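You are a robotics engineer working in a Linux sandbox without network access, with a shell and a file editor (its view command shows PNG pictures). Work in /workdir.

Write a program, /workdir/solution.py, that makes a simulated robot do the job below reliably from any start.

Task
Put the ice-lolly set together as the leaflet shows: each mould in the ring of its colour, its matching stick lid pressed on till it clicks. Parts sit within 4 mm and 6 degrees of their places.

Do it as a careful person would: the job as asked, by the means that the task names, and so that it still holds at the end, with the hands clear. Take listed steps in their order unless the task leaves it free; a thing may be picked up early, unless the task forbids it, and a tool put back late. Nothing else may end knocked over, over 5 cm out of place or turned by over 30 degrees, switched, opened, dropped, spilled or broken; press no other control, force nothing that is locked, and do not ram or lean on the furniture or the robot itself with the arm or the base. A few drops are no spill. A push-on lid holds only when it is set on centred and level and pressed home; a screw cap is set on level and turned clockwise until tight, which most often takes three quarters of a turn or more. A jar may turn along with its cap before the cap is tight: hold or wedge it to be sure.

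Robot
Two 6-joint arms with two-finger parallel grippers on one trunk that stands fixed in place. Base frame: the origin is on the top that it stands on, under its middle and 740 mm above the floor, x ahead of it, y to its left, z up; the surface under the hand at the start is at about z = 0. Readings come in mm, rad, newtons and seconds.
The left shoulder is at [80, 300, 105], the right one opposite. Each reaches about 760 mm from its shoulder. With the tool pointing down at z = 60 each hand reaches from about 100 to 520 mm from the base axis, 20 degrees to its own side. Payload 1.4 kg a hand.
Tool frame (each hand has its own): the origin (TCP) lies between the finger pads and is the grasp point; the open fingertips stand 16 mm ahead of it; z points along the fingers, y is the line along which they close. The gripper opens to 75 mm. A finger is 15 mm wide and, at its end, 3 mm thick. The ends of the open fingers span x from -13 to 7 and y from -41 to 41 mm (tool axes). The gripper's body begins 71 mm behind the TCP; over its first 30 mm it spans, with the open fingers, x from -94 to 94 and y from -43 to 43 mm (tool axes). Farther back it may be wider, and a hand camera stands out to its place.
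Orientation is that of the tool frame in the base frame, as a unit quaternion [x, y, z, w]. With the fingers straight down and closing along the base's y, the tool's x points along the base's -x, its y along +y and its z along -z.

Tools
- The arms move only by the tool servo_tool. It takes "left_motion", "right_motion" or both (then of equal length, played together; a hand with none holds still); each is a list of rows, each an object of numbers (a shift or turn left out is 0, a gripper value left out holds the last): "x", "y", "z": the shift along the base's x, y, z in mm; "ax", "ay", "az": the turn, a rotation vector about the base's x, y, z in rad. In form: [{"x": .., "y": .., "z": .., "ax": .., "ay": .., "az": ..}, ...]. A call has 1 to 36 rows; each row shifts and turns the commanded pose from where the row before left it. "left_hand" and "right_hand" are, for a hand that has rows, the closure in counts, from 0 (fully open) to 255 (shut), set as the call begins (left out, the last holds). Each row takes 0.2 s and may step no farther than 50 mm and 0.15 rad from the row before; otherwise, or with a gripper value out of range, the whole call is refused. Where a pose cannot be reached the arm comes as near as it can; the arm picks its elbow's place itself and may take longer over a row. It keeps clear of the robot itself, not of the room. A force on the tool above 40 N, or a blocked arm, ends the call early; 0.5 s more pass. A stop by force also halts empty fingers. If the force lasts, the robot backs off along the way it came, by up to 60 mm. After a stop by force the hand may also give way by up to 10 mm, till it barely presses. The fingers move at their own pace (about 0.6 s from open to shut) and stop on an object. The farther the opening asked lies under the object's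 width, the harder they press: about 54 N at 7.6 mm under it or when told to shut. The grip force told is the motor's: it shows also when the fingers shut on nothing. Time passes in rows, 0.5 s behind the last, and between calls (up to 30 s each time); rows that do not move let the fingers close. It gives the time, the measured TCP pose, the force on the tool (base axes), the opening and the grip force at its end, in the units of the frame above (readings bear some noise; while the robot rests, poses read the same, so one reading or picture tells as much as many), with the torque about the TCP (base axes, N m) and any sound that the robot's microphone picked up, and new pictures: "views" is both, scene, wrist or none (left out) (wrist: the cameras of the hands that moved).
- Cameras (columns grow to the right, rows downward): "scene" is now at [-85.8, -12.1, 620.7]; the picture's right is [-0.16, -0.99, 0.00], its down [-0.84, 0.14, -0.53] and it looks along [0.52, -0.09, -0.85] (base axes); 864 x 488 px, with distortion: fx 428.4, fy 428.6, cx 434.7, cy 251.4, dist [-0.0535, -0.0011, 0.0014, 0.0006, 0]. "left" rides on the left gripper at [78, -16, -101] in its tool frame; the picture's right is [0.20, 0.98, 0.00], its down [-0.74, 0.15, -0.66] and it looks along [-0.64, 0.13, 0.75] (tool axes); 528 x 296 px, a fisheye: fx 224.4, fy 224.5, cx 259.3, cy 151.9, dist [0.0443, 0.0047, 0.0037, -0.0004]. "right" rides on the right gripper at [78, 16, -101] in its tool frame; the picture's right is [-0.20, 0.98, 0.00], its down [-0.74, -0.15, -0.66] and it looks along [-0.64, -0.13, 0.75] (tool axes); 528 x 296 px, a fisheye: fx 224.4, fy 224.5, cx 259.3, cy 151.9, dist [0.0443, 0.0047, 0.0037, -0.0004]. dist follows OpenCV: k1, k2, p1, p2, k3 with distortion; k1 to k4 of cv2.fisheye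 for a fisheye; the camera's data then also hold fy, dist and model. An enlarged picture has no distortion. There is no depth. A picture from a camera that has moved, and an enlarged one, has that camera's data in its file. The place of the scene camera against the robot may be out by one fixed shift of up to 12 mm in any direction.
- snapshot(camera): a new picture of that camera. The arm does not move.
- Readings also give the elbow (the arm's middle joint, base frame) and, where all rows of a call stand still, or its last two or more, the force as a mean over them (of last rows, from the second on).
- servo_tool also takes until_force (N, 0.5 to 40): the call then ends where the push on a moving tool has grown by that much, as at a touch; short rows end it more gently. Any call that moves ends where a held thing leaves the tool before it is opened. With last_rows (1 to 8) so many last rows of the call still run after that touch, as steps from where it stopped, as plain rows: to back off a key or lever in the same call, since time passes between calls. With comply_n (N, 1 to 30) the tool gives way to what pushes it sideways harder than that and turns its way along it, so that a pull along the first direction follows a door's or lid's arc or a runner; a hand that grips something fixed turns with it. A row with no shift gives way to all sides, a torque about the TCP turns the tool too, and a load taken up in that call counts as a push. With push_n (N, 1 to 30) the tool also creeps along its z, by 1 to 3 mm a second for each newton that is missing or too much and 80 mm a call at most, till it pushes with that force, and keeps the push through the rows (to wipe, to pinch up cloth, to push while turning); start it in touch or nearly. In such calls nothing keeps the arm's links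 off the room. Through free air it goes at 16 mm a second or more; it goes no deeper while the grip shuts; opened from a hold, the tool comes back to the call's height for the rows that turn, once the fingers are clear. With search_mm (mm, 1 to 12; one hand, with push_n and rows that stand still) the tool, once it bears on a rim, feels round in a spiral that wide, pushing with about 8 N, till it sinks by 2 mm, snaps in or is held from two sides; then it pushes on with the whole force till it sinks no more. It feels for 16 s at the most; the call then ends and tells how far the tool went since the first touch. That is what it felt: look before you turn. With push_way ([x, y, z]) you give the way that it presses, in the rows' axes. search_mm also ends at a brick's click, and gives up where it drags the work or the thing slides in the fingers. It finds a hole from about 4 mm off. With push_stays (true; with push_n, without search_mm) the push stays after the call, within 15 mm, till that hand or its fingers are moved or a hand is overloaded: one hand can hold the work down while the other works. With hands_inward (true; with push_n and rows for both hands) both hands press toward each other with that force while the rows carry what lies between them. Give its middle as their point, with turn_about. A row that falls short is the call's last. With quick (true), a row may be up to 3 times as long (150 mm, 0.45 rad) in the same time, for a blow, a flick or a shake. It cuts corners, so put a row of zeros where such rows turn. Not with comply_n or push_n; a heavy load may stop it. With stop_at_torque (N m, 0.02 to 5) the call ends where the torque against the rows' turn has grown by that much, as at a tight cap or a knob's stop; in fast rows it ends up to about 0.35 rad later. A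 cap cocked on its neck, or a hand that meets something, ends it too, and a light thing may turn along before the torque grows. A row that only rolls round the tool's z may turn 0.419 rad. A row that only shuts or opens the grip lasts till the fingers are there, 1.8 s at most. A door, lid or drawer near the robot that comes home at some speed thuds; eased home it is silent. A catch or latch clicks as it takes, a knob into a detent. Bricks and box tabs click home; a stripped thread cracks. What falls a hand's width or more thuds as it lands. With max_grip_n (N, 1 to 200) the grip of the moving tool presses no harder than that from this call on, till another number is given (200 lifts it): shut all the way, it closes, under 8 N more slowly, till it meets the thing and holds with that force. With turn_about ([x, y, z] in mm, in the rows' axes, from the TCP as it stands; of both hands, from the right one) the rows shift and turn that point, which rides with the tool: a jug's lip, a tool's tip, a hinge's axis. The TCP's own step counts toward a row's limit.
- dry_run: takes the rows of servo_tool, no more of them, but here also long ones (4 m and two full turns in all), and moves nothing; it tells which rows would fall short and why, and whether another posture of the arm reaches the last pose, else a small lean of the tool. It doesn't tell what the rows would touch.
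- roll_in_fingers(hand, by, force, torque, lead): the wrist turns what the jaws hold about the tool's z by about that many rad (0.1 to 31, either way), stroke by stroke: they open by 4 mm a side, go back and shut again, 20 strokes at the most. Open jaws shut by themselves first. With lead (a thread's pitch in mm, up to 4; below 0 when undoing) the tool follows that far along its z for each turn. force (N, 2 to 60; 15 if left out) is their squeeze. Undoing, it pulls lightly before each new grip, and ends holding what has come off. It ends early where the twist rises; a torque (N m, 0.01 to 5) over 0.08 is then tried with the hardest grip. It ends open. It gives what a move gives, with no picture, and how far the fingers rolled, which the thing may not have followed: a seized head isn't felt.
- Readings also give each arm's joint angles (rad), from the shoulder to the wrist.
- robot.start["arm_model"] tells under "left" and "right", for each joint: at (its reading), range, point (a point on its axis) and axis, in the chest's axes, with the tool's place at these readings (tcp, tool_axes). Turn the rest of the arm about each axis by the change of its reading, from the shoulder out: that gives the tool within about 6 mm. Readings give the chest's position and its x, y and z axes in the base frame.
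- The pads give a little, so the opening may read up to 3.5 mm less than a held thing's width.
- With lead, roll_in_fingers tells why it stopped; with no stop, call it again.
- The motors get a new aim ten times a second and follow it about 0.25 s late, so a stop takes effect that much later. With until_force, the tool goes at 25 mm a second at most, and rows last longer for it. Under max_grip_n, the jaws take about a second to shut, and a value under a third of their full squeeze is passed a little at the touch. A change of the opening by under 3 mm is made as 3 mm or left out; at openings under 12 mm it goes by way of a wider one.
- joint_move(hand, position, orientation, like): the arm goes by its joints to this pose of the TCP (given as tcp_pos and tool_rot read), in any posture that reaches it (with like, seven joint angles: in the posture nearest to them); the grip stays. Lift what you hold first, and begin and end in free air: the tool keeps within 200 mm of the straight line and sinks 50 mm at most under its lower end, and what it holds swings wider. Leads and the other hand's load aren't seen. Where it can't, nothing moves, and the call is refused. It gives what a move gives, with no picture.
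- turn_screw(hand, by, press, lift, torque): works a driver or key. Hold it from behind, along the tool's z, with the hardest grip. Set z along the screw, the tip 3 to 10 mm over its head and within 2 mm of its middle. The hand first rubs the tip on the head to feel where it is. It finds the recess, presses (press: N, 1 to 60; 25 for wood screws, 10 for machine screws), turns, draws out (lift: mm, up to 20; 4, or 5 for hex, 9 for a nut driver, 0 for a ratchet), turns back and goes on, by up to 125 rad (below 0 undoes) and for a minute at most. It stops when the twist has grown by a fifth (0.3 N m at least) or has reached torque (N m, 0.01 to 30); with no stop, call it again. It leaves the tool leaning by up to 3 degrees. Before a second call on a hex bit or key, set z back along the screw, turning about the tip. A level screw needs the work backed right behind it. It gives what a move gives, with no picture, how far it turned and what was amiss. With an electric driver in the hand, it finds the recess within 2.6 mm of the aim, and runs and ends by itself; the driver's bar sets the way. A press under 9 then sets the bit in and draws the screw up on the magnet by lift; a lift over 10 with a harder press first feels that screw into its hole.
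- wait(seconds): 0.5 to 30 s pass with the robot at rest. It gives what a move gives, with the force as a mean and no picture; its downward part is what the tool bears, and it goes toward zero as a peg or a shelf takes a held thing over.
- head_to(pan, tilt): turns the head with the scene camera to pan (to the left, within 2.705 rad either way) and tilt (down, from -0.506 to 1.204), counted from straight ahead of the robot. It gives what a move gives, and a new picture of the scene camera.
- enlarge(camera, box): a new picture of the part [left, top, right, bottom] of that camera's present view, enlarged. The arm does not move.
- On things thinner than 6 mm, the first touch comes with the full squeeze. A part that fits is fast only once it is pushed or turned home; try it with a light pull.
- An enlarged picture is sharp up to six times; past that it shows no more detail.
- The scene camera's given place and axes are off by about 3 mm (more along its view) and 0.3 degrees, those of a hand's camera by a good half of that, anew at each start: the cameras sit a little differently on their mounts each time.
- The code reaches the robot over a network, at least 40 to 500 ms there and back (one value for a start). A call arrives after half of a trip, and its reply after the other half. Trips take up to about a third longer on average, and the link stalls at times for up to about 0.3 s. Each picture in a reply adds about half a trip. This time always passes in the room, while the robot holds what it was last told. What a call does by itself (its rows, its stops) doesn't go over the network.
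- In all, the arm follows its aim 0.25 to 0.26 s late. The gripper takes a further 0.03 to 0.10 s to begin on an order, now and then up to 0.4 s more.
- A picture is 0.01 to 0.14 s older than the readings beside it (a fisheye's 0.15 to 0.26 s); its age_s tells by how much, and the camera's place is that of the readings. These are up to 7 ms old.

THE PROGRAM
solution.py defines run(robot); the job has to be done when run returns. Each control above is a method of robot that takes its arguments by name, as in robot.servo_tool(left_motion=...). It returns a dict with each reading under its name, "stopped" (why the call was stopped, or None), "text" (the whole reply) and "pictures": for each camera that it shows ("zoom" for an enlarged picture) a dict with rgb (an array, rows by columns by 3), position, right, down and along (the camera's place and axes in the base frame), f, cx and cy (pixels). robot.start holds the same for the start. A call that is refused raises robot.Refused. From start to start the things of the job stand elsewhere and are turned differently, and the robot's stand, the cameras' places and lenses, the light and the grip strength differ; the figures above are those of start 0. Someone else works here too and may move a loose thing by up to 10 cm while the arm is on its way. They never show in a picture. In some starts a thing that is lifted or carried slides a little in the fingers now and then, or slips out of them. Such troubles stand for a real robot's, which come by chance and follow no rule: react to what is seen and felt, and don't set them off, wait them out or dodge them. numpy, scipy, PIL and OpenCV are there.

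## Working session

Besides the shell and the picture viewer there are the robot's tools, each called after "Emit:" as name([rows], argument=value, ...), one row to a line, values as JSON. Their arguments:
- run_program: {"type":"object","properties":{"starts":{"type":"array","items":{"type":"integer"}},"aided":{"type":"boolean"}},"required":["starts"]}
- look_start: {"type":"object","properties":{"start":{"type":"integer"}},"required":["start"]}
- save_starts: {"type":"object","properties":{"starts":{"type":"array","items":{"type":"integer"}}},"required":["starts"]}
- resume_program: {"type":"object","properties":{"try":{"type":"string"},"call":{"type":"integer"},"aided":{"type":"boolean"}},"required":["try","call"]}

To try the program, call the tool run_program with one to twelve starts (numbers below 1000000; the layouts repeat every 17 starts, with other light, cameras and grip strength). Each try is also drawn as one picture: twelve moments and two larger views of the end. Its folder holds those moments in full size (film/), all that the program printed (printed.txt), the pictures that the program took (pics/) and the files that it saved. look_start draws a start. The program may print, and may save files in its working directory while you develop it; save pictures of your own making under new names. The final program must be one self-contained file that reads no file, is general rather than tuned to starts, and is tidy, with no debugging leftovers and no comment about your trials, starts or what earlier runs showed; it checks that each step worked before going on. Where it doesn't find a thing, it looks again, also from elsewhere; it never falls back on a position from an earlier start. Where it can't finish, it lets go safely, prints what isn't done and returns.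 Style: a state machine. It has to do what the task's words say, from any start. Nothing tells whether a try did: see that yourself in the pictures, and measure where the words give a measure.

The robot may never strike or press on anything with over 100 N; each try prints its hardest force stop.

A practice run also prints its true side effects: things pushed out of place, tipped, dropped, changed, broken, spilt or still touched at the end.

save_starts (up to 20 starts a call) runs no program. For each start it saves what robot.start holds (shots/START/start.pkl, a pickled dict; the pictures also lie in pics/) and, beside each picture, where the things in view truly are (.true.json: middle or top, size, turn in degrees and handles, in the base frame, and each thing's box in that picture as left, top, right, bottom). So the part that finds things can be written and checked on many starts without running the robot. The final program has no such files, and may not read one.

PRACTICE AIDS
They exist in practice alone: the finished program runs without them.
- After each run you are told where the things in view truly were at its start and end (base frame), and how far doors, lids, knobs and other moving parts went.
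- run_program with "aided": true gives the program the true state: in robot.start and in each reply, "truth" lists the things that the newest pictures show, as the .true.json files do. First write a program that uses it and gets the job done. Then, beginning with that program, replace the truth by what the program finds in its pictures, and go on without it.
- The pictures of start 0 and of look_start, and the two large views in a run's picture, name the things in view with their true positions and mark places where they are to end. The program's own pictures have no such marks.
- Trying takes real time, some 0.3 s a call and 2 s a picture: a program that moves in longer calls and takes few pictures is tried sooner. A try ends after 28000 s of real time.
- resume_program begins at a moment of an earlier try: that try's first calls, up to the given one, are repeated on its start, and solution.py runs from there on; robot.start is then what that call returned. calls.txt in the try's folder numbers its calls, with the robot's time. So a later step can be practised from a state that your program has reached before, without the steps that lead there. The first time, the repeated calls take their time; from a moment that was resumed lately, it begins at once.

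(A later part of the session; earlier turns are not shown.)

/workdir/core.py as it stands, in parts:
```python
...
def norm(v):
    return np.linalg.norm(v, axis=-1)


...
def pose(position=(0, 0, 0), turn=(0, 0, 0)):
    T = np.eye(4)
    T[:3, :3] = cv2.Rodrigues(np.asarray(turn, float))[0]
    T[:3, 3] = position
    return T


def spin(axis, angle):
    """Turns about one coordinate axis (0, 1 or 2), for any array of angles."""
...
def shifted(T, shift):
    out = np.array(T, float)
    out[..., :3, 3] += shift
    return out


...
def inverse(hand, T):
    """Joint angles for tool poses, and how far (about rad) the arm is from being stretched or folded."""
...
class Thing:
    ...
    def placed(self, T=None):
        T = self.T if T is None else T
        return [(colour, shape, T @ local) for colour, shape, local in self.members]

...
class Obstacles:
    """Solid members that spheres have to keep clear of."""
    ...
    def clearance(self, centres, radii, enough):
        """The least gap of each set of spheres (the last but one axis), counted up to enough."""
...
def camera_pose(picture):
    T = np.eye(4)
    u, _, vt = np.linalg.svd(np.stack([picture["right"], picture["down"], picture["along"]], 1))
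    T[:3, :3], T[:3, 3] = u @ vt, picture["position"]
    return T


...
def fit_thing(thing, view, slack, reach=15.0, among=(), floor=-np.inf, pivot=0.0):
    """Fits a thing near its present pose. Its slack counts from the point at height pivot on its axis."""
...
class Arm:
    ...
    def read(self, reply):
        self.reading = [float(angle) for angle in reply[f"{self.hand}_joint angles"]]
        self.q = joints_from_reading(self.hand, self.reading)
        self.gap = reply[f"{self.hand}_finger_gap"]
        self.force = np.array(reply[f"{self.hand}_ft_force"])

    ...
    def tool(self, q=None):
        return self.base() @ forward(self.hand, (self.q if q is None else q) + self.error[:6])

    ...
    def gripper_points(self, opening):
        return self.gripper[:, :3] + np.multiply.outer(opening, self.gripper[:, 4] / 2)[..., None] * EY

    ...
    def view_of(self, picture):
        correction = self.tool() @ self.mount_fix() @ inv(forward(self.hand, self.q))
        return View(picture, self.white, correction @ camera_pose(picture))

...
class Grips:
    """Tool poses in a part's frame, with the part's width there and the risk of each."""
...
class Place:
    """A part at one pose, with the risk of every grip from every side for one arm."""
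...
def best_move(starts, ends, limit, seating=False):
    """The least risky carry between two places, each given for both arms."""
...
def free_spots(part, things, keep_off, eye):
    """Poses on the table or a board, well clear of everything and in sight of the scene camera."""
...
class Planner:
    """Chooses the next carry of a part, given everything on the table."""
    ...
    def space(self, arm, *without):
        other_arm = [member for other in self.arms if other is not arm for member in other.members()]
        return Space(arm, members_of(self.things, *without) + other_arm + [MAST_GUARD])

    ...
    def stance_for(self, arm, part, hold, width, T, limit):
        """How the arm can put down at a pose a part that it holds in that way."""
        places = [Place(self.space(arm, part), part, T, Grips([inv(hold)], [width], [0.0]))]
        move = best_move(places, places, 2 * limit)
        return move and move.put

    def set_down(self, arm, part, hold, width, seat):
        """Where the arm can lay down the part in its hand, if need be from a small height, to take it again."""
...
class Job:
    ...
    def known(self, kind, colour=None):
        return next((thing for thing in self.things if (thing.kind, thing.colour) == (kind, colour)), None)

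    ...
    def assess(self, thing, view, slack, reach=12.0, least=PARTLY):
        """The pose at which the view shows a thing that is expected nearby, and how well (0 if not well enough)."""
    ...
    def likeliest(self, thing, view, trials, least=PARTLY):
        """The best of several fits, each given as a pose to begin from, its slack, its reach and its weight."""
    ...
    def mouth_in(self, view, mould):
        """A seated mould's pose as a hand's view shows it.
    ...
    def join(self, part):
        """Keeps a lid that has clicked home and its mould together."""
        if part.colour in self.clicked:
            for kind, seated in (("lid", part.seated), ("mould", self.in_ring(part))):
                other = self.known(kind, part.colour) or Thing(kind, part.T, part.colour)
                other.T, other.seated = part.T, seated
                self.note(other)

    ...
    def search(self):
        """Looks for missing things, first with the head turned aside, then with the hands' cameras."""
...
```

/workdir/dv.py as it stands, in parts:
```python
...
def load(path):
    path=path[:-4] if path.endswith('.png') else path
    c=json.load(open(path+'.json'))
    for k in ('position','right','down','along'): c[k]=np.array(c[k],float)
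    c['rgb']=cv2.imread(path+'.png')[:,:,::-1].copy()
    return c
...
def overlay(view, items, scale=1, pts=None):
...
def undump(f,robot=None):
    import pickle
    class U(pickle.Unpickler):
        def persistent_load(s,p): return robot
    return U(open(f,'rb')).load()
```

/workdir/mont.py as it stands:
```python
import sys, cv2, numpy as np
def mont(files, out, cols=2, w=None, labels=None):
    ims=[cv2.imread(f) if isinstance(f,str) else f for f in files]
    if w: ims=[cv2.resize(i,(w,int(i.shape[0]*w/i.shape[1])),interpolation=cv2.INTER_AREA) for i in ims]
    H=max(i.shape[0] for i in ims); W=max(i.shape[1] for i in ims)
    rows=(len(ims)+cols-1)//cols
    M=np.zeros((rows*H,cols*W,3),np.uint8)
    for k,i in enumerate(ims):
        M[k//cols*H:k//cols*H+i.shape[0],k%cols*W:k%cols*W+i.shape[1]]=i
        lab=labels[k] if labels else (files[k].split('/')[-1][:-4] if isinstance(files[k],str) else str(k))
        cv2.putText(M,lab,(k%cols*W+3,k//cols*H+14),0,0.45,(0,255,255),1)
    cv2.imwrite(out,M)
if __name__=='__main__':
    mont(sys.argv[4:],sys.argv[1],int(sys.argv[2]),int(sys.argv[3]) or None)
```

```bash
cd /workdir && sed -n 1,250p src/p6_planning.py
```

```text
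# ---------------------------------------------------------------------------
# Planning ways through free space
# ---------------------------------------------------------------------------

RANDOM = np.random.default_rng(0)
NOTHING = np.zeros((0, 3))
PARK = np.array([0.0, -0.7, 1.9, -0.6, 0.0, 0.0])


def shortest_way(nodes, free):
    """The nodes on the shortest free way from the first joint vector to the second, or None."""
    lengths = norm((nodes[:, None] - nodes) * (400, 450, 350, 220, 170, 100)) + 20
    checked = set()
    for _ in range(200):
        before = dijkstra(lengths, indices=1, return_predecessors=True)[1]
        if before[0] < 0:
            break
        way = [0]
        while way[-1] != 1:
            way.append(before[way[-1]])
        for a, b in zip(way, way[1:]):
            if (a, b) not in checked and not free(np.linspace(nodes[a], nodes[b], 3 + int(lengths[a, b] / 12))).all():
                lengths[a, b] = lengths[b, a] = 0
                break
            checked.add((a, b))
        else:
            return nodes[way[1:]]
    return None


# The robot refuses to come nearer to its own mast and links than this.
MAST_GUARD = (None, Round([(560, 64), (60, 64)]), MODELS["robot"][0][2])
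LINK_GUARD = 15.0


class Space:
    """What one arm has to keep clear of."""

    def __init__(self, arm, members):
        self.arm, self.members, self.obstacles = arm, members, Obstacles(members)

    def plus(self, members):
        return Space(self.arm, self.members + members)

    def own_gaps(self, frames, points):
        return np.minimum(UPPER_LINK.distance(apply(inv(frames[1]), points)),
                          PEDESTAL.distance(apply(inv(frames[0]), points)))

    def gaps(self, q, opening, enough):
        """The least gap round the arm at each joint vector."""
        centres, radii, frames = self.arm.spheres(q, opening)
        own = self.own_gaps(frames, centres[:, len(LINKS):]) - radii[len(LINKS):] - LINK_GUARD
        return np.minimum(self.obstacles.clearance(centres, radii, enough), own.min(-1))

    def load_gaps(self, q, load, enough):
        """The least gap round the points that the hand carries."""
        if len(load) == 0:
            return np.full(len(q), float(enough))
        frames = self.arm.frames(q)
        points = apply(frames[-1], load)
        return np.minimum(self.obstacles.clearance(points, 0.0, enough), self.own_gaps(frames, points).min(-1))

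    def travel(self, goal, load=NOTHING, margin=25.0):
        """Corners of a way to a joint vector. Near both ends it may be as tight as the ends are."""
        arm = self.arm
        ends = np.array([arm.target, goal])
        probes = np.array([(0, 0, 0), (90, 0, -110), (-90, 0, -70)])

        def gaps(q):
            return np.minimum(self.gaps(q, arm.opening, margin), self.load_gaps(q, load, margin))

        end_gaps, end_points = gaps(ends), apply(arm.tool(ends), probes)
        end_gaps, least_room = np.minimum(end_gaps, 0.8 * end_gaps), min(0.0, arm.solve(arm.tool(ends))[1].min())

        def free(q):
            tools = arm.tool(q)
            away = norm(apply(tools, probes)[:, None] - end_points).min(-1)
            needed = np.minimum(share * margin, (end_gaps + 0.15 * share ** 2 * away).min(-1)) - 0.5
            return (gaps(q) >= needed) & (arm.solve(tools)[1] > least_room - 1e-6)

        def inside(q):
            return np.clip(q, arm.low + 0.04, arm.high - 0.04)

        lifted = [inside(arm.solve(shifted(arm.tool(ends), height * EZ))[0]) for height in (30, 65, 110, 170)]
        raised = np.vstack([ends, *lifted, *(inside(ends - (0, turn, 0, 0, 0, 0)) for turn in (0.15, 0.4))])
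        for share, spread in ((1.0, 0.0), (1.0, 0.25), (0.7, 0.12), (0.7, 0.5), (0.45, 0.12), (0.45, 0.35)):
            a, b = raised[RANDOM.integers(len(raised), size=(2, 160))]
            nodes = inside(a + RANDOM.uniform(0, 1, a.shape) ** 2 * (b - a) + RANDOM.normal(0, spread, a.shape))
            way = shortest_way(np.vstack([raised, nodes[free(nodes)][:35]]) if spread else raised, free)
            if way is not None:
                return way
        raise Trouble(f"the {arm.hand} arm finds no free way")

    def lookouts(self, points, margin):
        """Free postures, and how large (1 at 200 mm, 0 if not at all) each point shows to the hand's camera."""
        arm = self.arm
        q = RANDOM.uniform((-1.4, -0.8, 0.8, -0.3, -1.1, -1.9), (1.4, 1.2, 2.5, 1.45, 1.1, 1.9), (40000, 6))
        tools = arm.tool(q)
        keep = (tools[:, 2, 3] > 60) & (tools[:, 2, 3] < 330) & (tools[:, 2, 2] < -0.2)
        q, cameras = q[keep], arm.camera(q[keep])
        x, y, z = np.moveaxis(apply(inv(cameras), points), -1, 0)
        beside_gripper = y < -0.1 * z
        seen = (np.abs(x) < 1.2 * z) & (y > -0.68 * z) & beside_gripper & (z > 140) & (z < 400)
        size = seen * 200 / np.maximum(norm(np.stack([x, y, z], -1)), 170)
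        keep = np.argsort(-size.sum(1))[:900]
        keep = keep[(self.gaps(q[keep], OPEN, margin) >= margin) & (arm.solve(arm.tool(q[keep]))[1] > 0.05)]
        q, size, eyes = q[keep], size[keep], cameras[keep, :3, 3]
        rows, columns = np.nonzero(size)
        line = points[columns, None] + unit(eyes[rows] - points[columns])[:, None] * np.arange(10, 140, 6.0)[:, None]
        size[rows, columns] *= self.obstacles.clearance(line, 0.0, 3.0) >= 3
        return q, size


# ---------------------------------------------------------------------------
# Planning how to take a part and how to put it down
# ---------------------------------------------------------------------------

# Where a part may be held: height along its axis, width, and how much less sure that hold is.
HOLDS = {"mould": ((-7, 42, 0.0), (-36, 36, 0.3)),
         "lid": ((16, 16, 0.0), (22, 16, 0.0), (28, 16, 0.2), (1, 43, 0.7), (-28, 8, 0.5)),
         "plate": ((20, 8, 0.0), (23, 8, 0.2))}
SPARE_OPENING = 14.0
SIDES = spin(2, np.arange(24) * np.pi / 12)


class Grips:
    """Tool poses in a part's frame, with the part's width there and the risk of each."""

    def __init__(self, poses, widths, risks):
        self.poses, self.widths, self.risks = np.array(poses), np.array(widths, float), np.array(risks, float)
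        self.lean = np.arctan2(-self.poses[:, 2, 0], -self.poses[:, 2, 2])


def all_grips(arm, kind):
    """The grips at which the gripper touches the part only with its pads. A lean above 0 has the camera low."""
    part = Thing(kind, HERE)
    flips, depths = ((0.0,), (0, 5, 9)) if part.shape else ((0.0, np.pi), (0,))
    leans = rad(np.arange(-157.5, 160, 7.5 if kind != "mould" else 15) - (7.5 if kind == "mould" else 0))
    rows = [(spin(2, flip) @ pose(height * EZ) @ spin(1, np.pi - lean) @ pose(-depth * EZ),
             width, risk + (depth / 13) ** 2)
            for (height, width, risk), flip, depth, lean in product(HOLDS[kind], flips, depths, leans)]
    poses, widths, risks = (np.array(column) for column in zip(*rows))
    body = Obstacles(part.placed())
    gaps = [body.clearance(apply(poses, arm.gripper_points(widths + spare)), arm.gripper[:, 3], 5.0)
            for spare in (4, SPARE_OPENING)]
    keep = np.minimum(*gaps) > 1.6
    return Grips(poses[keep], widths[keep], risks[keep])


def seating_risks(kind, grips):
    """How much each grip adds to the risk of seating the part. Seen from straight above, a part hides its seat."""
    risks = ((grips.lean - rad(30)) / rad(55 if kind == "lid" else 80)) ** 2
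    risks += 3.0 * (np.abs(grips.lean + rad(37)) < rad(20)) * (kind != "plate")
    return np.where((grips.widths == 16) | (kind != "lid"), risks, np.inf)


def crowding(gap, room):
    """The risk of a pose that leaves the arm that gap (mm) and its joints that room (rad)."""
    return (3.5 / (np.maximum(gap, 0.5) + 1)) ** 2 + 30 * np.maximum(0.5 - gap, 0) + (0.07 / room) ** 2


class Stance:
    """A tool pose on a part, with the corners of the ways out of it for the empty and the loaded hand.

    With a stroke, the fingers do not close: one of them rolls the part along through those shifts.
    """

    def __init__(self, space, part, part_T, tool, width, least_opening, stroke=None):
        self.space, self.arm, self.part_T, self.tool = space, space.arm, part_T, tool
        self.width, self.least_opening, self.stroke = width, least_opening, stroke
        self.around = space.plus(part.placed(part_T))
        self.empty = way_out(self.around, tool, least_opening, NOTHING, False)
        if stroke:
            self.loaded = self.empty and way_out(space, shifted(tool, stroke[-1]), width, NOTHING, False)
        else:
            load, upright = apply(inv(tool) @ part_T, part.skin()), part_T[2, 2] > 0.93
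            self.loaded = self.empty and way_out(space, tool, width, load, upright)

    def __bool__(self):
        return bool(self.loaded)

    def opening(self):
        """The opening that leaves the fingers as far from other things as from the part."""
        q, _ = along(self.arm, self.tool, self.empty)
        extras = [extra for extra in (18, 12, 6) if self.around.gaps(q, self.least_opening + extra, 2.0).min() > 1.5
                  and self.space.gaps(q, self.least_opening + extra, 15.0).min() >= extra / 2 + 3 and not self.stroke]
        return self.least_opening + max(extras, default=0)

    def is_free(self):
        q, room = along(self.arm, self.tool, self.empty)
        return room.min() > 0.005 and self.space.gaps(q, self.arm.opening, 2.0).min() > -1.5


class Place:
    """A part at one pose, with the risk of every grip from every side for one arm."""

    def __init__(self, space, part, T, grips, wanted=True):
        self.space, self.part, self.T, self.grips, self.stances = space, part, T, grips, {}
        arm = space.arm
        self.tools = T @ (SIDES if part.shape else SIDES[:1]) @ grips.poses[:, None]
        self.risks = np.full(self.tools.shape[:2], np.inf)
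        low = apply(self.tools, arm.gripper[arm.gripper[:, 3] > 16, :3])[..., 2].min(-1)
        grip, side = np.nonzero((low > 18) & np.reshape(wanted, (-1, 1)))
        q, room = arm.solve(self.tools[grip, side])
        grip, side, q, room = (column[room > 0.03] for column in (grip, side, q, room))
        if len(q):
            gap = space.gaps(q, grips.widths[grip] + SPARE_OPENING, 15.0)
            self.risks[grip, side] = np.where(gap > 0.5, crowding(gap, room), np.inf)

    def stance(self, grip):
        """The best side for a grip if it has ways out; if not, that side is struck off."""
        side = self.risks[grip].argmin()
        if (grip, side) not in self.stances:
            tool, width = self.tools[grip, side], self.grips.widths[grip]
            self.stances[grip, side] = Stance(self.space, self.part, self.T, tool, width, width + SPARE_OPENING)
        if not self.stances[grip, side]:
            self.risks[grip, side] = np.inf
        return self.stances[grip, side]


def along(arm, tool, way):
    """Solves the arm's joints for a tool that is shifted through the corners of a way."""
    shifts = np.vstack([dots(a, b, 7.0) for a, b in zip([0 * EZ] + way, way)])
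    return arm.solve(shifted(np.tile(tool, (len(shifts), 1, 1)), shifts))


def way_out(space, tool, opening, load, upright):
    """Shifts of the tool that lead into free space and are nowhere much tighter than the start."""
    back = -tool[:3, 2]
    turns = np.arctan2(back[1], back[0]) + np.array(sorted(range(-7, 9), key=abs)) * np.pi / 8
    level = np.c_[np.cos(turns), np.sin(turns), 0 * turns]
    if upright:
        ways = [[height * EZ] for height in (34, 50, 66, 82, 98)]
    elif len(load):
        ways = [[30 * EZ], [8 * EZ, 8 * EZ + 40 * back], [55 * EZ], [16 * EZ]]
        ways += [[up * EZ, 3 * EZ + d * way, 18 * EZ + d * way]
                 for up in (3, 0) for d in (25, 40, 60, 90) for way in level]
    else:
        ways = [[d * unit(back + up * EZ)] for d in (55, 75, 40) for up in (0, 1, 100)]
        ways += [[d * back, d * back + 35 * EZ] for d in (20, 45)]
        ways += [[up * EZ, up * EZ + d * way, up * EZ + d * way + 25 * back]
                 for up in (4, 0) for d in (30, 60) for way in level]
    for way in ways:
        q, room = along(space.arm, tool, way)
        if room.min() > 0.02:
            gaps = space.gaps(q, opening, 15.0)
            if gaps.min() > min(0.7 * gaps[0], 4.0) and gaps[-1] >= (8 if len(load) else 14):
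                gaps = space.load_gaps(q, load, 15.0)
```

```bash
cd /workdir && sed -n 250,490p src/p6_planning.py
```

```text
                gaps = space.load_gaps(q, load, 15.0)
                may_be_in_hole = upright and way[-1][2] < 60 and np.ptp(load, axis=0).max() < 150
                if (upright or gaps.min() > min(gaps[0], 0.0) - 0.7) and gaps[-1] > (12.5 if may_be_in_hole else 6):
                    return way
    return None


# Stretches of a part by which it may be worked out of a tight place: two heights along its axis, its width
# there, and how far (rad) the fingers' closing line may slant along the axis.
STRETCHES = {"mould": ((-10, -4, 42, 0.35), (-52, -22, 36, 0.45)), "plate": (),
             "lid": ((-46, -16, 8, 0.6), (12, 31, 16, 0.6), (1, 3, 43, 0.25))}
STROKE, DIP = 40.0, 9.0


def improved(rate, limits, strides):
    """Random trials within limits, each bettered in ever smaller steps. rate gives their risks and more."""
    low, high = np.array(limits, float).T
    best = RANDOM.uniform(low, high, (12000, len(low)))
    best = best[np.argsort(rate(*best.T)[0])[:16]]
    for scale in np.geomspace(1.5, 0.1, 24):
        changes = RANDOM.normal(0, scale, (20,) + best.shape) * strides * (np.arange(20) > 0)[:, None, None]
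        trials = np.clip(best + changes, low, high)
        best = trials[rate(*trials.reshape(-1, len(low)).T)[0].reshape(20, -1).argmin(0), np.arange(len(best))]
    return zip(*rate(*best.T))


def passage_risks(arm, stations):
    """The risk of each trial, given its stations: the space, the tool's pose and the opening at each."""
    solved = [arm.solve(tools) for _, tools, _ in stations]
    room = np.min([room for _, room in solved], 0)
    risks, good = np.full(len(room), np.inf), np.flatnonzero(room > 0.03)
    if len(good):
        gaps = [space.gaps(q[good], openings[good], 15.0) for (space, _, openings), (q, _) in zip(stations, solved)]
        risks[good] = crowding(np.min(gaps, 0), room[good])
    return risks


def pinches(space, part, low, high, width, leeway):
    """Rough holds on a stretch of a part, each as its risk and what makes up its stance."""
    arm, around, body = space.arm, space.plus(part.placed()), Obstacles(Thing(part.kind, HERE).placed())

    def rate(height, side, skew, lean, depth, spare):
        def grips(slant):
            poses = spin(2, side) @ shifted(spin(0, slant) @ spin(1, lean), height[:, None] * EZ)
            return shifted(poses, -depth[:, None] * poses[:, :3, 2])

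        tools = part.T @ grips(skew * leeway)
        risks = passage_risks(arm, [(around, tools, width + spare), (space, tools, width + spare / 2),
                                    (space, tools, width + 0 * spare), (space, tools @ pose(-40 * EZ), width + spare)])
        good = np.isfinite(risks)
        shut = body.clearance(apply(grips(0.0)[good], arm.gripper_points(width + 4.0)), arm.gripper[:, 3], 1.6)
        risks[good] += 30 * (1.6 - shut)
        return risks + skew ** 2 + (depth / 13) ** 2, tools, width + spare

    limits = ((low, high), (-4, 4), (-1, 1), (-4, 4), (-3, 11), (6, 34))
    return [(risk, space, tool, width, opening)
            for risk, tool, opening in improved(rate, limits, (2, 0.1, 0.2, 0.1, 2, 3))]


def strokes(space, part, way, low, high, width):
    """Strokes that lay a finger over a stretch of a lying part and roll it along a level way, given as for pinches."""
    arm, around = space.arm, space.plus(part.placed())
    stroke, ends = [-DIP * EZ, STROKE * way - DIP * EZ, STROKE * way], arm.gripper[:, 2] > -25

    def rate(height, beyond, above, turn, pitch, roll, across):
        spot, opening = apply(part.T, height[:, None] * EZ), np.abs(across)
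        tools = spin(2, np.arctan2(-way[1], -way[0]) + turn) @ spin(1, np.pi / 2 + pitch) @ spin(2, roll)
        tip = spot + beyond[:, None] * unit(tools[:, :3, 2] * (1, 1, 0)) + above[:, None] * EZ
        tools = shifted(tools, tip - 14 * tools[:, :3, 2] - across[:, None] / 2 * tools[:, :3, 1])
        risks = passage_risks(arm, [(around, tools @ pose(-back * EZ), opening) for back in (0, 10, 22, 40)]
                              + [(space, shifted(tools, shift), opening) for shift in np.linspace(*stroke[:2], 3)])
        finger = apply(shifted(tools, stroke[0]), arm.gripper_points(opening)[:, ends])
        pressed_in = width / 2 - np.min(norm(finger - spot[:, None]) - arm.gripper[ends, 3], 1)
        return risks + np.maximum(DIP / 2 - pressed_in, 0) ** 2 + (8 / beyond) ** 2 + turn ** 2, tools, opening

    limits = ((low, high), (6, 22), (0, 20 + width / 2), (-0.8, 0.8), (0.2, 1.2), (-4, 4), (-OPEN, OPEN))
    return [(risk, space, tool, opening, opening, stroke)
            for risk, tool, opening in improved(rate, limits, (2, 2, 2, 0.1, 0.05, 0.1, 5))]


def squared(hold):
    """How a round part lies in the hand once the pads have turned it square to them."""
    axis, origin = hold[:3, 2], hold[:3, 3]
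    square = axis * ((0, 1, 0) if abs(axis[1]) > 0.7 else (1, 0, 1))
    return turned(hold, turn_from_to(axis, square), origin + ((6 * EZ - origin) @ axis) * axis)


class Move:
    """One carry of a part: where it is taken and, if that is settled, where it is put."""

    def __init__(self, risk, take, put):
        self.risk, self.take, self.put = risk, take, put


def best_move(starts, ends, limit, seating=False):
    """The least risky carry between two places, each given for both arms."""
    extras = [seating_risks(end.part.kind, end.grips) if seating else 0.0 for end in ends]
    for _ in range(60):
        totals = [start.risks.min(1) + end.risks.min(1) + start.grips.risks + extra
                  for start, end, extra in zip(starts, ends, extras)]
        k = int(np.argmin([total.min() for total in totals]))
        grip = totals[k].argmin()
        if not totals[k][grip] < limit:
            break
        take = starts[k].stance(grip)
        put = take and ends[k].stance(grip)
        if put:
            return Move(totals[k][grip], take, put)
    return None


RESTS = {"mould": [resting_pose("mould", 0, 0)] * 3 + [resting_pose("mould", 86.3, 0)], "plate": [pose(6 * EZ)],
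         "lid": [resting_pose("lid", 71, 0), resting_pose("lid", 112.4, 0)]}


def free_spots(part, things, keep_off, eye):
    """Poses on the table or a board, well clear of everything and in sight of the scene camera."""
    faces = [thing.placed()[0] for thing in things if thing.kind in ("table", "mould rack", "lid rack")]
    others = Obstacles([member for member in members_of(things, part) + keep_off
                        if all(member[1] is not face for _, face, _ in faces)])
    skin, rests = part.skin(14.0), RESTS[part.kind]
    middle = np.flatnonzero(norm(skin[:, :2]) < (np.inf if part.shape else 25))
    for x, y, yaw in RANDOM.uniform((130, -640, 0), (560, 520, 2 * np.pi), (6000, 3)):
        T = flat_pose(x, y, 0, yaw) @ rests[RANDOM.integers(len(rests))]
        table, *boards = [np.max(np.abs(apply(inv(F) @ T, skin) - face.middle)[:, :2] - face.half[:2], 1)
                          for _, face, F in faces]
        if table.max() < -60 and all(beyond[middle].max() < -10 or beyond.min() > 10 for beyond in boards):
            T = shifted(T, BOARD_TOP * any(beyond.min() < 0 for beyond in boards) * EZ)
            sight_line = part.middle(T) + np.outer(np.arange(30, 200, 8.0), unit(eye - part.middle(T)))
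            if (others.clearance(apply(T, skin), 0.0, 25.0) >= (25 if part.shape else 12)
                    and others.clearance(sight_line, 0.0, 12.0) >= 12):
                yield T


REGRIP_RISK, GOOD_RISK, POOR_RISK, DEAD_END_RISK, WORST_RISK = 1.2, 2.5, 3.5, 9.0, 16.0


class Planner:
    """Chooses the next carry of a part, given everything on the table."""

    def __init__(self, arms, things):
        self.arms, self.things = arms, things
        self.grips = {(arm, kind): all_grips(arm, kind) for arm in arms for kind in HOLDS}
        self.eye = None
        self.failed = []

    def space(self, arm, *without):
        other_arm = [member for other in self.arms if other is not arm for member in other.members()]
        return Space(arm, members_of(self.things, *without) + other_arm + [MAST_GUARD])

    def places(self, part, T, also=(), wanted=(True, True)):
        places = [Place(self.space(arm, part).plus(list(also)), part, T, self.grips[arm, part.kind], some)
                  for arm, some in zip(self.arms, wanted)]
        for place in places:
            place.risks += self.distrust(place.tools)
        return places

    def distrust(self, tools):
        """The added risk of tool poses like those with which a part could not be taken."""
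        palms = tools[..., :3, :] @ (0, 0, -60, 1)
        return sum(2.0 * (norm(palms - apply(tool, -60 * EZ)) < 25) for tool in self.failed)

    def to_seat(self, part, seat, limit):
        """The carry to the seat or, if that is much safer, to a spot from which the seat is easily reached."""
        starts, ends = self.places(part, part.T), self.places(part, seat)
        direct = best_move(starts, ends, limit, seating=True)
        if direct and direct.risk < GOOD_RISK:
            return direct
        risk = min(self.pick_risk(part), limit)
        rough = risk > POOR_RISK and self.extricate(part, risk - REGRIP_RISK)
        if rough or risk == limit:
            return rough
        return self.aside(part, seat, [], direct.risk - REGRIP_RISK if direct else WORST_RISK) or direct

    def rolling_ways(self, part):
        """The ways along which a lying part is free to roll, each with the risk of taking it afterwards."""
        others, skin = Obstacles(members_of(self.things, part)), apply(part.T, part.skin())
        for way in np.outer((1, -1), unit(np.cross(part.T[:3, 2], EZ))) if abs(part.T[2, 2]) < 0.7 else ():
            gaps = others.clearance(skin + np.linspace(0, STROKE, 5)[:, None, None] * way, 0.0, 1.0)
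            if gaps.min() > min(gaps[0], 0.0) - 1.5:
                yield way, min(self.pick_risk(part, T=shifted(part.T, STROKE * way)), WORST_RISK)

    def extricate(self, part, limit):
        """A rough hold or a stroke with which a part can be got out of a tight place."""
        choices = list(product([self.space(arm, part) for arm in self.arms], STRETCHES[part.kind]))
        trials = [trial for space, stretch in choices for trial in pinches(space, part, *stretch)]
        trials += [(risk + REGRIP_RISK + onward / 2, *how) for way, onward in self.rolling_ways(part) if onward < limit
                   for space, stretch in choices if stretch[2] < 40
                   for risk, *how in strokes(space, part, way, *stretch[:3])]
        trials = [(risk + self.distrust(tool), space, tool, *rest) for risk, space, tool, *rest in trials]
        for risk, space, *how in sorted(trials, key=lambda trial: trial[0]):
            take = risk < limit and Stance(space, part, part.T, *how)
            if take:
                return Move(risk, take, None)
        return None

    def aside(self, part, seat, keep_off, limit=WORST_RISK):
        """The carry to a free spot for which the risk of this and the following carry is least."""
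        starts, ends = self.places(part, part.T), self.places(part, seat)
        if not best_move(starts, starts, 2 * limit):
            return None
        wanted = [np.isfinite(np.minimum(a.risks.min(1), b.risks.min(1))) for a, b in zip(starts, ends)]
        best = None
        for count, T in enumerate(free_spots(part, self.things, keep_off, self.eye)):
            if count > (200 if limit > DEAD_END_RISK or not best else 70 if limit > GOOD_RISK else 0):
                break
            spots = self.places(part, T, keep_off, wanted)
            second = best_move(spots, ends, min(limit, DEAD_END_RISK), seating=True)
            onward = second.risk if second else DEAD_END_RISK
            first = onward < limit and best_move(starts, spots, limit - onward)
            if first:
                best, limit = first, first.risk + onward
        return best

    def pick_risk(self, part, also=(), T=None):
        places = self.places(part, part.T if T is None else T, also)
        move = best_move(places, places, WORST_RISK)
        return move.risk if move else np.inf

    def stance_for(self, arm, part, hold, width, T, limit):
        """How the arm can put down at a pose a part that it holds in that way."""
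        places = [Place(self.space(arm, part), part, T, Grips([inv(hold)], [width], [0.0]))]
        move = best_move(places, places, 2 * limit)
        return move and move.put

    def set_down(self, arm, part, hold, width, seat):
        """Where the arm can lay down the part in its hand, if need be from a small height, to take it again."""
        spots, ends = list(islice(free_spots(part, self.things, [], self.eye), 300)), self.places(part, seat)
        best, least = None, np.inf
        for height, limit in ((0, GOOD_RISK), (4, GOOD_RISK), (10, WORST_RISK)):
            for T in spots:
                put = self.stance_for(arm, part, hold, width, shifted(T, height * EZ), limit)
                if put:
                    second = best_move(self.places(part, T), ends, DEAD_END_RISK, seating=True)
                    onward = second.risk if second else DEAD_END_RISK + min(self.pick_risk(part, T=T), WORST_RISK)
                    risk = height / 4 + onward
                    if risk < least:
                        best, least = put, risk
                if least < GOOD_RISK + height / 4:
                    return best
        return best
```

```bash
cd /workdir && cat > t_157.py <<'E'
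from t_phantom import *
st=sorted(glob.glob('runs/045_start157/state_*_seat_lid.pkl'),key=lambda f:int(f.split('_')[-3]))
J=undump(st[0]); arm=J.arms[0]; print(np.degrees(arm.error[:6]),arm.error[6:9],arm.error[12:15])
J.arm=arm; lid=J.known('lid','yellow'); mould=J.known('mould','yellow'); J.part=lid; ims=[]
for name,h in (('341',60),('362',32),('419',60),('440',32)):
    pic=load(f'runs/044_start157/pics/{name}_zoom')
    Tr=camera_pose(pic)@inv(arm.mount); arm.q=inverse('left',Tr)[0]; v=arm.view_of(pic)
    lid.T=shifted(mould.T,h*EZ)
    for k in range(2):
        T=J.likeliest(lid,v,[(lid.T,IN_HAND,r,w) for r,w in((8,1.15),(21,1))]); lid.T=T
        f=fit_thing(lid,v,IN_HAND,8,[t for t in J.things if t is not lid],PLATE_TOP)
    M=J.mouth_in(v,mould); hold=inv(arm.tool())@T
    tips=Obstacles(Thing('lid',hold).placed()).clearance(arm.gripper_points(30.0)[None],arm.gripper[:,3],9.0)
    print(name,'tcp read',Tr[:3,3],'cam z',v.T[2,3].round(1),'lid-mould',T[:3,3]-M[:3,3],'mould',M[:3,3]-mould.T[:3,3],'hold',hold[:3,3],hold[:3,2].round(2).tolist(),'share %.2f'%f.share,'tips',tips)
    ims.append(overlay(v,[(LID,T),(MOULD,M)],1))
    ims[-1]=np.clip(ims[-1]*1.0,0,255).astype(np.uint8)
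cv2.imwrite('v/pl.png',np.vstack([np.hstack(ims[:2]),np.hstack(ims[2:])]))
E
python3 t_157.py
```

```text
[-0.5  0.   0.3  2.5 -2.3 -0.9] [ 9.7 -1.6 -0.8] [ 0.9 -0.8 -0.3]
341 tcp read [ 340.6 -242.3  188.9] cam z 179.7 lid-mould [-3.   0.6 60.3] mould [0. 0. 0.] hold [17.5  0.2 13.4] [-0.79, -0.0, -0.61] share 0.57 tips [3.3]
362 tcp read [ 342.3 -243.7  162.7] cam z 153.0 lid-mould [-1.2 -0.9 34. ] mould [0. 0. 0.] hold [17.5  0.1 13.6] [-0.79, 0.0, -0.61] share 0.48 tips [3.4]
419 tcp read [ 341.4 -242.4  189.9] cam z 177.4 lid-mould [-1.8 -1.2 61.4] mould [0. 0. 0.] hold [16.4  0.1 13.4] [-0.8, 0.01, -0.6] share 0.57 tips [2.3]
440 tcp read [ 343.3 -245.   167.3] cam z 152.7 lid-mould [ 0.1 -4.  38.7] mould [0. 0. 0.] hold [16.5 -0.1 13.3] [-0.8, 0.01, -0.61] share 0.48 tips [2.4]
```

View /workdir/v/pl.png

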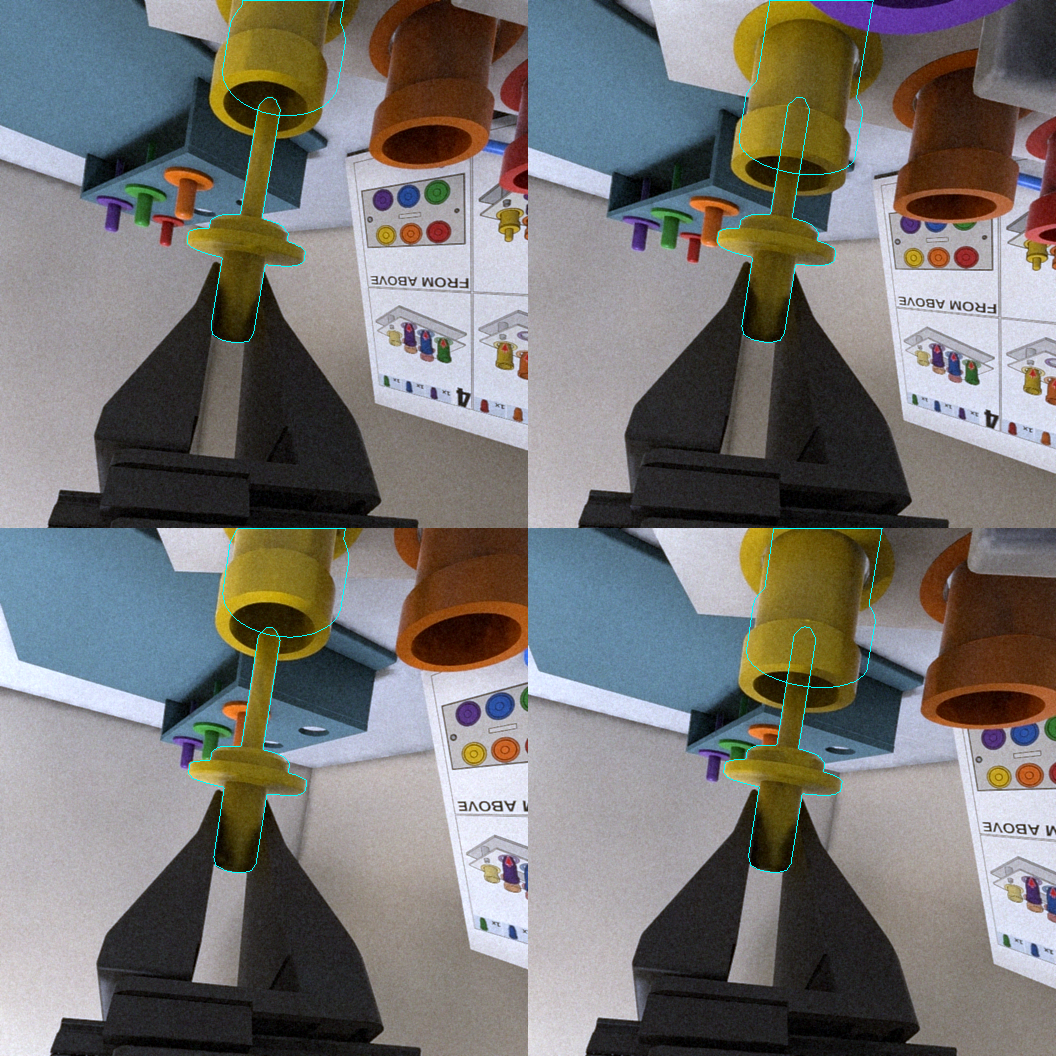

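```bash
cd /workdir && sed -n 244,282p src/p5_arm.py && grep -n "^def fit_body" -A75 src/p3_vision.py && cat >> t_157.py <<'E'
    
print()
for name,h in (('341',60),('362',32),('419',60),('440',32)):
    pic=load(f'runs/044_start157/pics/{name}_zoom')
    Tr=camera_pose(pic)@inv(arm.mount); arm.q=inverse('left',Tr)[0]; v=arm.view_of(pic)
    lid.T=shifted(mould.T,h*EZ); lid.T=J.likeliest(lid,v,[(lid.T,IN_HAND,r,w) for r,w in((8,1.15),(21,1))])
    for slack,reach in ((LEVEL,12),((5,5,5,.004,.004,.02),12),((6,6,6,.004,.004,.02),21)):
        T,m=J.assess(mould,v,slack,reach); print(name,slack[2],reach,T[:3,3]-mould.T[:3,3],round(m),end=' | ')
    print()
E
python3 t_157.py | tail -4
```

```text
    def learn(self, view, things, doubt):
        """Calibrates on the coloured things in a view, and tells how far (mm) they were from where expected."""
        members = [member for thing in things if thing.sure for member in thing.placed() if member[0] in COLOURS]
        eye, expected = pose(view.T[:3, 3]), view.T
        scales = [scale for scale in (45, 35, 25, 18, 12, 8, 5, 3, 2, 1.5, 1, 1) if scale < 1.2 * doubt]
        fit = fit_body([(colour, shape, inv(eye) @ T) for colour, shape, T in members], eye,
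                       outlines_near(members, view, 1.5 * doubt), doubt * np.repeat([0.4, 0.002], 3), scales)
        view.T = eye @ inv(fit.T) @ expected
        to_tool, misses = inv(self.tool() @ self.mount_fix()) @ expected @ inv(view.T), []
        for colour, shape, T in members:
            outlines = outlines_near([(colour, shape, T)], view, 5, [m for m in members if m[2] is not T])
            fit = fit_body([(colour, shape, HERE)], T, outlines, (4, 4, 4, 1e-3, 1e-3, 1e-3), (3, 2, 1, 0.7, 0.5))
            if fit.count >= 20 and fit.share > 0.5 and norm(fit.doubt()[:3]) < 3:
                middle = shape.height.mean() * EZ
                self.marks.append((self.q, apply(to_tool @ fit.T, middle), apply(T, middle)))
                ray = unit(apply(expected @ inv(view.T) @ fit.T, middle) - expected[:3, 3])
                misses.append(norm(np.cross(ray, apply(T, middle) - expected[:3, 3])))
        if misses:
            self.calibrate()
        view.T = self.camera()
        return float(np.median(misses)) if len(misses) >= 3 else None

    def calibrated(self):
        postures, marks = len(self.postures), len(self.marks)
        return postures >= 5 and marks >= 16 and self.doubt <= 8 or postures >= 12

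    def calibrate(self):
        q, seen, known = (np.array(column) for column in zip(*self.marks))
        sight = seen - self.mount[:3, 3]
        ray, depth_noise = unit(sight), 1.0 + 0.025 * norm(sight)

        def misfit(error):
            self.error = error
            miss = apply(inv(self.tool(q) @ self.mount_fix()), known[:, None])[:, 0] - seen
            along = np.sum(miss * ray, 1)
            miss = np.c_[(miss - along[:, None] * ray) / 1.5, along / depth_noise]
            return np.r_[(miss / (1 + norm(miss)[:, None] ** 2 / 2) ** 0.25).ravel(), error / ERROR_SPREAD]

        self.error = least_squares(misfit, self.error, x_scale=ERROR_SPREAD, max_nfev=25).x
217:def fit_body(body, T, outlines, slack, scales=(12, 8, 5, 3, 2, 1.2, 0.7, 0.4, 0.3, 0.3)):
218-    """Moves a body until its silhouette meets the outlines.
219-
220-    slack is how far it may be expected to move: three shifts of its origin and three turns.
221-    """
222-    prior, stiffness = T, np.diag(1 / np.square(slack))
223-    for scale in scales:
224-        gap, normal, point, noise, agreement = body_gaps(body, T, outlines)
225-        width = np.maximum(scale, 2.5 * noise)
226-        weight = (agreement > (0.3 if scale > 4 else 0.8)) / (1 + (gap / width) ** 2) ** 2
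227-        weight = weight / np.maximum(2.5 * noise, 0.3 * scale) ** 2
228-        J = np.c_[normal, np.cross(point - T[:3, 3], normal)]
229-        information = J.T @ (weight[:, None] * J) + stiffness
230-        strayed = step_between(prior, T)
231-        step = np.linalg.solve(information, J.T @ (weight * gap) - stiffness @ strayed)
232-        T = stepped(T, step * min(1.0, 0.35 / (norm(step[3:]) + 1e-9)))
233-    gap, _, _, noise, agreement = body_gaps(body, T, outlines)
234-    return Fit(T, gap, noise, (np.abs(gap) < np.maximum(3 * noise, 0.5)) & (agreement > 0.8), information)
235-
236-
237-def outlines_near(members, view, reach, rivals=(), floor=-np.inf):
238-    """The outlines above floor that pass within reach (mm) of members of their colour and are not a rival's."""
239-    outlines = {}
240-    for colour in {colour for colour, _, _ in members if colour in HUES}:
241-        outline = view.outline(colour)
242-        if len(outline):
243-            gap, _, point, _, agreement = body_gaps(members, HERE, {colour: outline})
244-            near = (gap < reach) & (point[:, 2] > floor) & (~outline.inner | (gap > -6) & (agreement > 0.7))
245-            for c, shape, T in rivals:
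246-                if c == colour:
247-                    near &= np.abs(shape.ray_gap(T, outline)[0]) > np.minimum(np.abs(gap), 2.5)
248-            outlines[colour] = outline[np.flatnonzero(near)[::max(1, near.sum() // 150)]]
249-    return outlines
250-
251-
252-def members_of(things, *without):
253-    return [member for thing in things if thing not in without for member in thing.placed()]
254-
255-
256-def fit_thing(thing, view, slack, reach=15.0, among=(), floor=-np.inf, pivot=0.0):
257-    """Fits a thing near its present pose. Its slack counts from the point at height pivot on its axis."""
258-    scales = [scale for scale in (20, 12, 8, 5, 3, 2, 1.2, 0.7, 0.4, 0.3, 0.3) if scale < reach]
259-    outlines = outlines_near(thing.placed(), view, reach, members_of(among, thing), floor)
260-    fit = fit_body(thing.placed(pose(-pivot * EZ)), thing.T @ pose(pivot * EZ), outlines, slack, scales)
261-    fit.T = fit.T @ pose(-pivot * EZ)
262-    return fit
263-
264-
265-def stitch(tiles):
266-    """Joins enlarged pictures of one camera pose into one large pinhole picture."""
267-    f = float(np.median([tile["f"] for tile in tiles]))
268-    corners = np.array([(np.array(corner) - (t["cx"], t["cy"])) * f / t["f"]
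269-                        for t in tiles for corner in ((0, 0), t["rgb"].shape[1::-1])])
270-    centre = -corners.min(0)
271-    size = tuple(int(n) for n in corners.max(0) + centre)
272-    rgb = np.zeros(size[::-1] + (3,), np.uint8)
273-    for tile in tiles:
274-        scale = f / tile["f"]
275-        offset = centre - 0.5 - scale * (np.array([tile["cx"], tile["cy"]]) - 0.5)
276-        M = np.array([[scale, 0, offset[0]], [0, scale, offset[1]]])
277-        cv2.warpAffine(tile["rgb"], M, size, rgb, cv2.INTER_LINEAR, cv2.BORDER_TRANSPARENT)
278-    return dict(tiles[0], rgb=rgb, f=f, cx=centre[0], cy=centre[1])
341 2 12 [-0.8 -4.6  9. ] 11161 | 341 5 12 [-0.8 -4.5  9.1] 11120 | 341 6 21 [-0.8 -4.5  9.1] 11120 | 
362 2 12 [ 0.1 -2.9  8.6] 13798 | 362 5 12 [ 0.  -2.9  8.7] 13722 | 362 6 21 [ 0.  -2.9  8.7] 13722 | 
419 2 12 [ 0.4 -5.   7.8] 11077 | 419 5 12 [ 0.4 -4.9  7.8] 11130 | 419 6 21 [ 0.4 -4.9  7.8] 11130 | 
440 2 12 [ 0.8 -5.7  8.8] 13701 | 440 5 12 [ 0.7 -5.7  8.9] 13705 | 440 6 21 [ 0.7 -5.7  8.9] 13705 | 
```

```bash
cd /workdir && python3 - <<'E'
import re,glob,numpy as np
for who in ('seat_lid','seat_mould'):
  for h in 'lr':
    D=[]
    for run in sum((glob.glob(f'runs/{r}_start*') for r in ('041','042','043','045')),[]):
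        for b in open(run+'/log.txt').read().split('\n> '):
            if b.startswith(who) and re.search(r'#\d+ t\S+ (\w) ',b) and re.search(r'#\d+ t\S+ (\w) ',b).group(1)==h:
                m=re.search(r'fit\d+ '+who+r' .* moved \[([^\]]*)\](.*)',b)
                if m: D.append(np.linalg.norm(np.array(m.group(1).split(),float)))
    print(who,h,len(D),np.percentile(D,[50,75,90,97,100]).round(1))
E
cat > t_157b.py <<'E'
from t_phantom import *
import time
st=sorted(glob.glob('runs/045_start157/state_*_seat_lid.pkl'),key=lambda f:int(f.split('_')[-3]))
J=undump(st[0]); J.planner.grips=Planner(J.arms,J.things).grips; arm=J.arms[0]
J.arms[1].q=J.arms[1].target=PARK
J.arm=arm; lid=J.known('lid','yellow'); mould=J.known('mould','yellow'); J.part=lid
for name,h in (('341',60),('419',60),('440',32)):
    pic=load(f'runs/044_start157/pics/{name}_zoom')
    Tr=camera_pose(pic)@inv(arm.mount); arm.q=inverse('left',Tr)[0]; v=arm.view_of(pic)
    lid.T=shifted(mould.T,h*EZ); T=J.likeliest(lid,v,[(lid.T,IN_HAND,r,w) for r,w in((8,1.15),(21,1))]); hold=inv(arm.tool())@T
    arm.q=arm.target=PARK; t=time.time()
    a=J.planner.stance_for(arm,lid,hold,16,mould.T,WORST_RISK); b=J.planner.set_down(arm,lid,hold,16,mould.T)
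    print(name,bool(a),b and b.part_T[:3,3],time.time()-t)
    spots=list(islice(free_spots(lid,J.things,[],J.planner.eye),300)); n=[0,0,0]
    for T in spots:
        P=Place(J.planner.space(arm,lid),lid,shifted(T,10*EZ),Grips([inv(hold)],[16],[0.0]))
        n[0]+=np.isfinite(P.risks).any(); n[1]+=bool(best_move([P],[P],32))
    print(len(spots),n)
E
python3 t_157b.py
```

```text
seat_lid l 26 [3.7 4.3 5.7 6.8 6.8]
seat_lid r 215 [ 3.   3.8  4.7  6.6 32. ]
seat_mould l 196 [2.9 3.9 5.2 6.6 7.4]
seat_mould r 55 [2.9 3.4 3.8 4.1 4.4]
341 True [172.3  38.5  20.3] 0.8232223987579346
300 [np.int64(29), 24, 0]
419 True [170.8  36.5  20.3] 0.7176547050476074
300 [np.int64(21), 17, 0]
440 True [150.6 278.   20.3] 0.6777040958404541
300 [np.int64(26), 21, 0]
```

```bash
cd /workdir && cat > t_157b.py <<'E'
from t_phantom import *
import time
st=sorted(glob.glob('runs/045_start157/state_*_seat_lid.pkl'),key=lambda f:int(f.split('_')[-3]))
J=undump(st[0]); J.planner.grips=Planner(J.arms,J.things).grips; arm=J.arms[0]
J.arms[1].q=J.arms[1].target=PARK
J.arm=arm; lid=J.known('lid','yellow'); mould=J.known('mould','yellow'); J.part=lid; hold=None
for name in ('419','415','419','435','440'):
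    pic=load(f'runs/044_start157/pics/{name}_zoom')
    Tr=camera_pose(pic)@inv(arm.mount); arm.q=inverse('left',Tr)[0]; v=arm.view_of(pic)
    if hold is None: hold=inv(arm.tool())@shifted(mould.T,60*EZ)
    for turn, reach, weight in ((0, 8, 1.15), (0, 21, 1), (0.3, 21, 1), (-0.3, 21, 1)):
        lid.T=arm.tool()@spin(1,turn)@hold; T,m=J.assess(lid,v,IN_HAND,reach); H=inv(arm.tool())@T; print('   ',H[:3,3],H[:3,2].round(2).tolist(),round(m*weight))
    T=J.likeliest(lid,v,[(arm.tool() @ spin(1, turn) @ hold, IN_HAND, reach, weight) for turn, reach, weight in ((0, 8, 1.15), (0, 21, 1), (0.3, 21, 1), (-0.3, 21, 1))]); hold=inv(arm.tool())@T
    print(name,hold[:3,3])
arm.q=arm.target=PARK
for d in (0,1,2,3,4):
    H=hold@pose(d*EZ); t=time.process_time(); b=J.planner.set_down(arm,lid,H,16,mould.T); print(d,bool(J.planner.stance_for(arm,lid,H,16,mould.T,WORST_RISK)),b and b.part_T[:3,3],round(time.process_time()-t,1))
E
python3 t_157b.py; P=runs/044_start157/pics; python3 mont.py v/pl.png 3 520 $P/448_scene.png $P/449_zoom.png $P/450_zoom.png $P/452_zoom.png $P/453_zoom.png $P/454_zoom.png
```

```text
    [16.4 -0.  13.3] [-0.8, 0.01, -0.6] 7209
    [21.3 -0.6  6.7] [-0.92, 0.04, -0.4] 5440
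    [21.6 -0.6  6.3] [-0.92, 0.04, -0.4] 5373
    [16.2  0.  13.6] [-0.8, 0.01, -0.6] 6045
419 [16.4 -0.  13.3]
    [16.5 -0.1 13.2] [-0.8, 0.01, -0.6] 15062
    [21.  -0.8  7.2] [-0.91, 0.06, -0.41] 11784
    [21.8 -0.8  6.2] [-0.92, 0.05, -0.4] 0
    [16.5 -0.1 13.2] [-0.8, 0.01, -0.6] 13009
415 [16.5 -0.1 13.2]
    [16.4  0.1 13.4] [-0.8, 0.01, -0.6] 7161
    [21.3 -0.6  6.7] [-0.92, 0.04, -0.4] 5510
    [21.6 -0.6  6.3] [-0.92, 0.04, -0.4] 5389
    [16.3  0.1 13.5] [-0.8, 0.01, -0.6] 6003
419 [16.4  0.1 13.4]
    [16.7 -0.1 13.1] [-0.8, 0.01, -0.6] 15005
    [21.2 -0.8  7.1] [-0.9, 0.06, -0.43] 10952
    [22.2 -1.   5.8] [-0.91, 0.06, -0.4] 11279
    [16.6 -0.1 13.2] [-0.8, 0.01, -0.6] 12780
435 [16.7 -0.1 13.1]
    [16.5 -0.1 13.3] [-0.8, 0.01, -0.61] 6582
    [21.8 -0.5  6.2] [-0.92, 0.04, -0.39] 0
    [27.1  1.1 -7.4] [-0.91, -0.09, -0.41] 0
    [16.6 -0.1 13.3] [-0.79, 0.01, -0.61] 5331
440 [16.5 -0.1 13.3]
0 True [172.3  38.5  20.3] 0.8
1 True [ 179.9 -180.1   20.3] 0.7
2 True [170.8  36.5  20.3] 0.7
3 False None 24.6
4 False None 27.1
```

```bash
cd /workdir && cat > t_pics.py <<'E'
import glob,os,json,sys,numpy as np
run='runs/'+sys.argv[1]; a,b=int(sys.argv[2]),int(sys.argv[3])
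calls=[l.split() for l in open(run+'/calls.txt')]; n=[int(c[0]) for c in calls if c[3] in('head_to','enlarge','snapshot')]
pics=[p for p in sorted(glob.glob(run+'/pics/*.png'),key=lambda p:int(os.path.basename(p).split('_')[0])) if '/000_' not in p]
out=[]; S=0
for c,p in zip(n,pics):
    j=json.load(open(p[:-4]+'.json')); pos=np.round(j['position']).astype(int)
    if a<c<b:
        if pos[0]<0 and pos[2]>560: S+=1; continue
        if S: out.append(f'S{S}'); S=0
        name=os.path.basename(p)[:-4]
        if 'zoom' not in name: out.append(f"{c}:{name}:{','.join(map(str,pos))}")
        elif not out or ':' not in out[-1] or int(out[-1].split(':')[0] or 0)!=c-1: out.append(f'z{c}')
print(' '.join(out))
E
python3 t_pics.py 044_start163 30 900
```

```text
31:041_right:259,-200,149 33:043_right:336,-300,272 36:047_right:458,-258,265 39:051_right:147,-422,190 42:055_right:253,-256,248 S10 57:072_right:244,-176,126 z63 z65 66:083_right:170,-333,103 S2 76:094_right:296,-316,139 z83 z86 S4 z100 S2 108:130_right:132,100,154 z116 z118 z122 S2 132:157_left:358,124,147 z139 z141 z145 S2 156:183_right:139,32,182 z161 S12 179:207_right:84,65,84 S21 209:239_left:185,292,193 S12 231:262_left:164,269,195 S12 253:285_left:112,180,222 S21 284:317_right:196,78,72 S12 305:339_right:106,64,76 S12 326:361_left:87,186,223 S12 348:384_left:225,251,170 S9 369:406_left:194,300,185 z377 z379 380:417_left:223,280,161 S2 392:430_left:172,201,204 397:435_left:208,196,200 z404 z406 z410 S2 422:461_left:274,283,145 z429 z431 z435 S2 448:488_left:501,192,110 z456 z458 459:499_left:138,128,94 S2 471:511_left:142,48,192 z479 z481 z485 S2 498:539_left:364,280,184 z506 z508 z511 S2 522:563_right:353,-310,176 z529 z531 z536 S2 554:596_right:163,-204,187 z560 z562 563:605_right:278,-360,130 S2 575:617_right:283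,-447,205 z582 z584 z589 S8 z606 z610 S2 624:666_right:348,-493,88 z630 z632 633:675_right:246,-512,152 S2 648:690_right:185,-486,203 z655 z657 z662 S2 677:719_right:574,-486,93 z685 S16 708:750_right:109,20,98 S16 733:775_right:162,27,66 S16 760:802_left:164,189,186 z767 z769 z771 772:814_left:267,-115,132 S2 787:829_right:42,-183,187 z794 z797 z800 S2 814:856_right:338,-266,192 z821 z823 z828 S2 844:886_right:293,-324,193 z851 z853 z857
```

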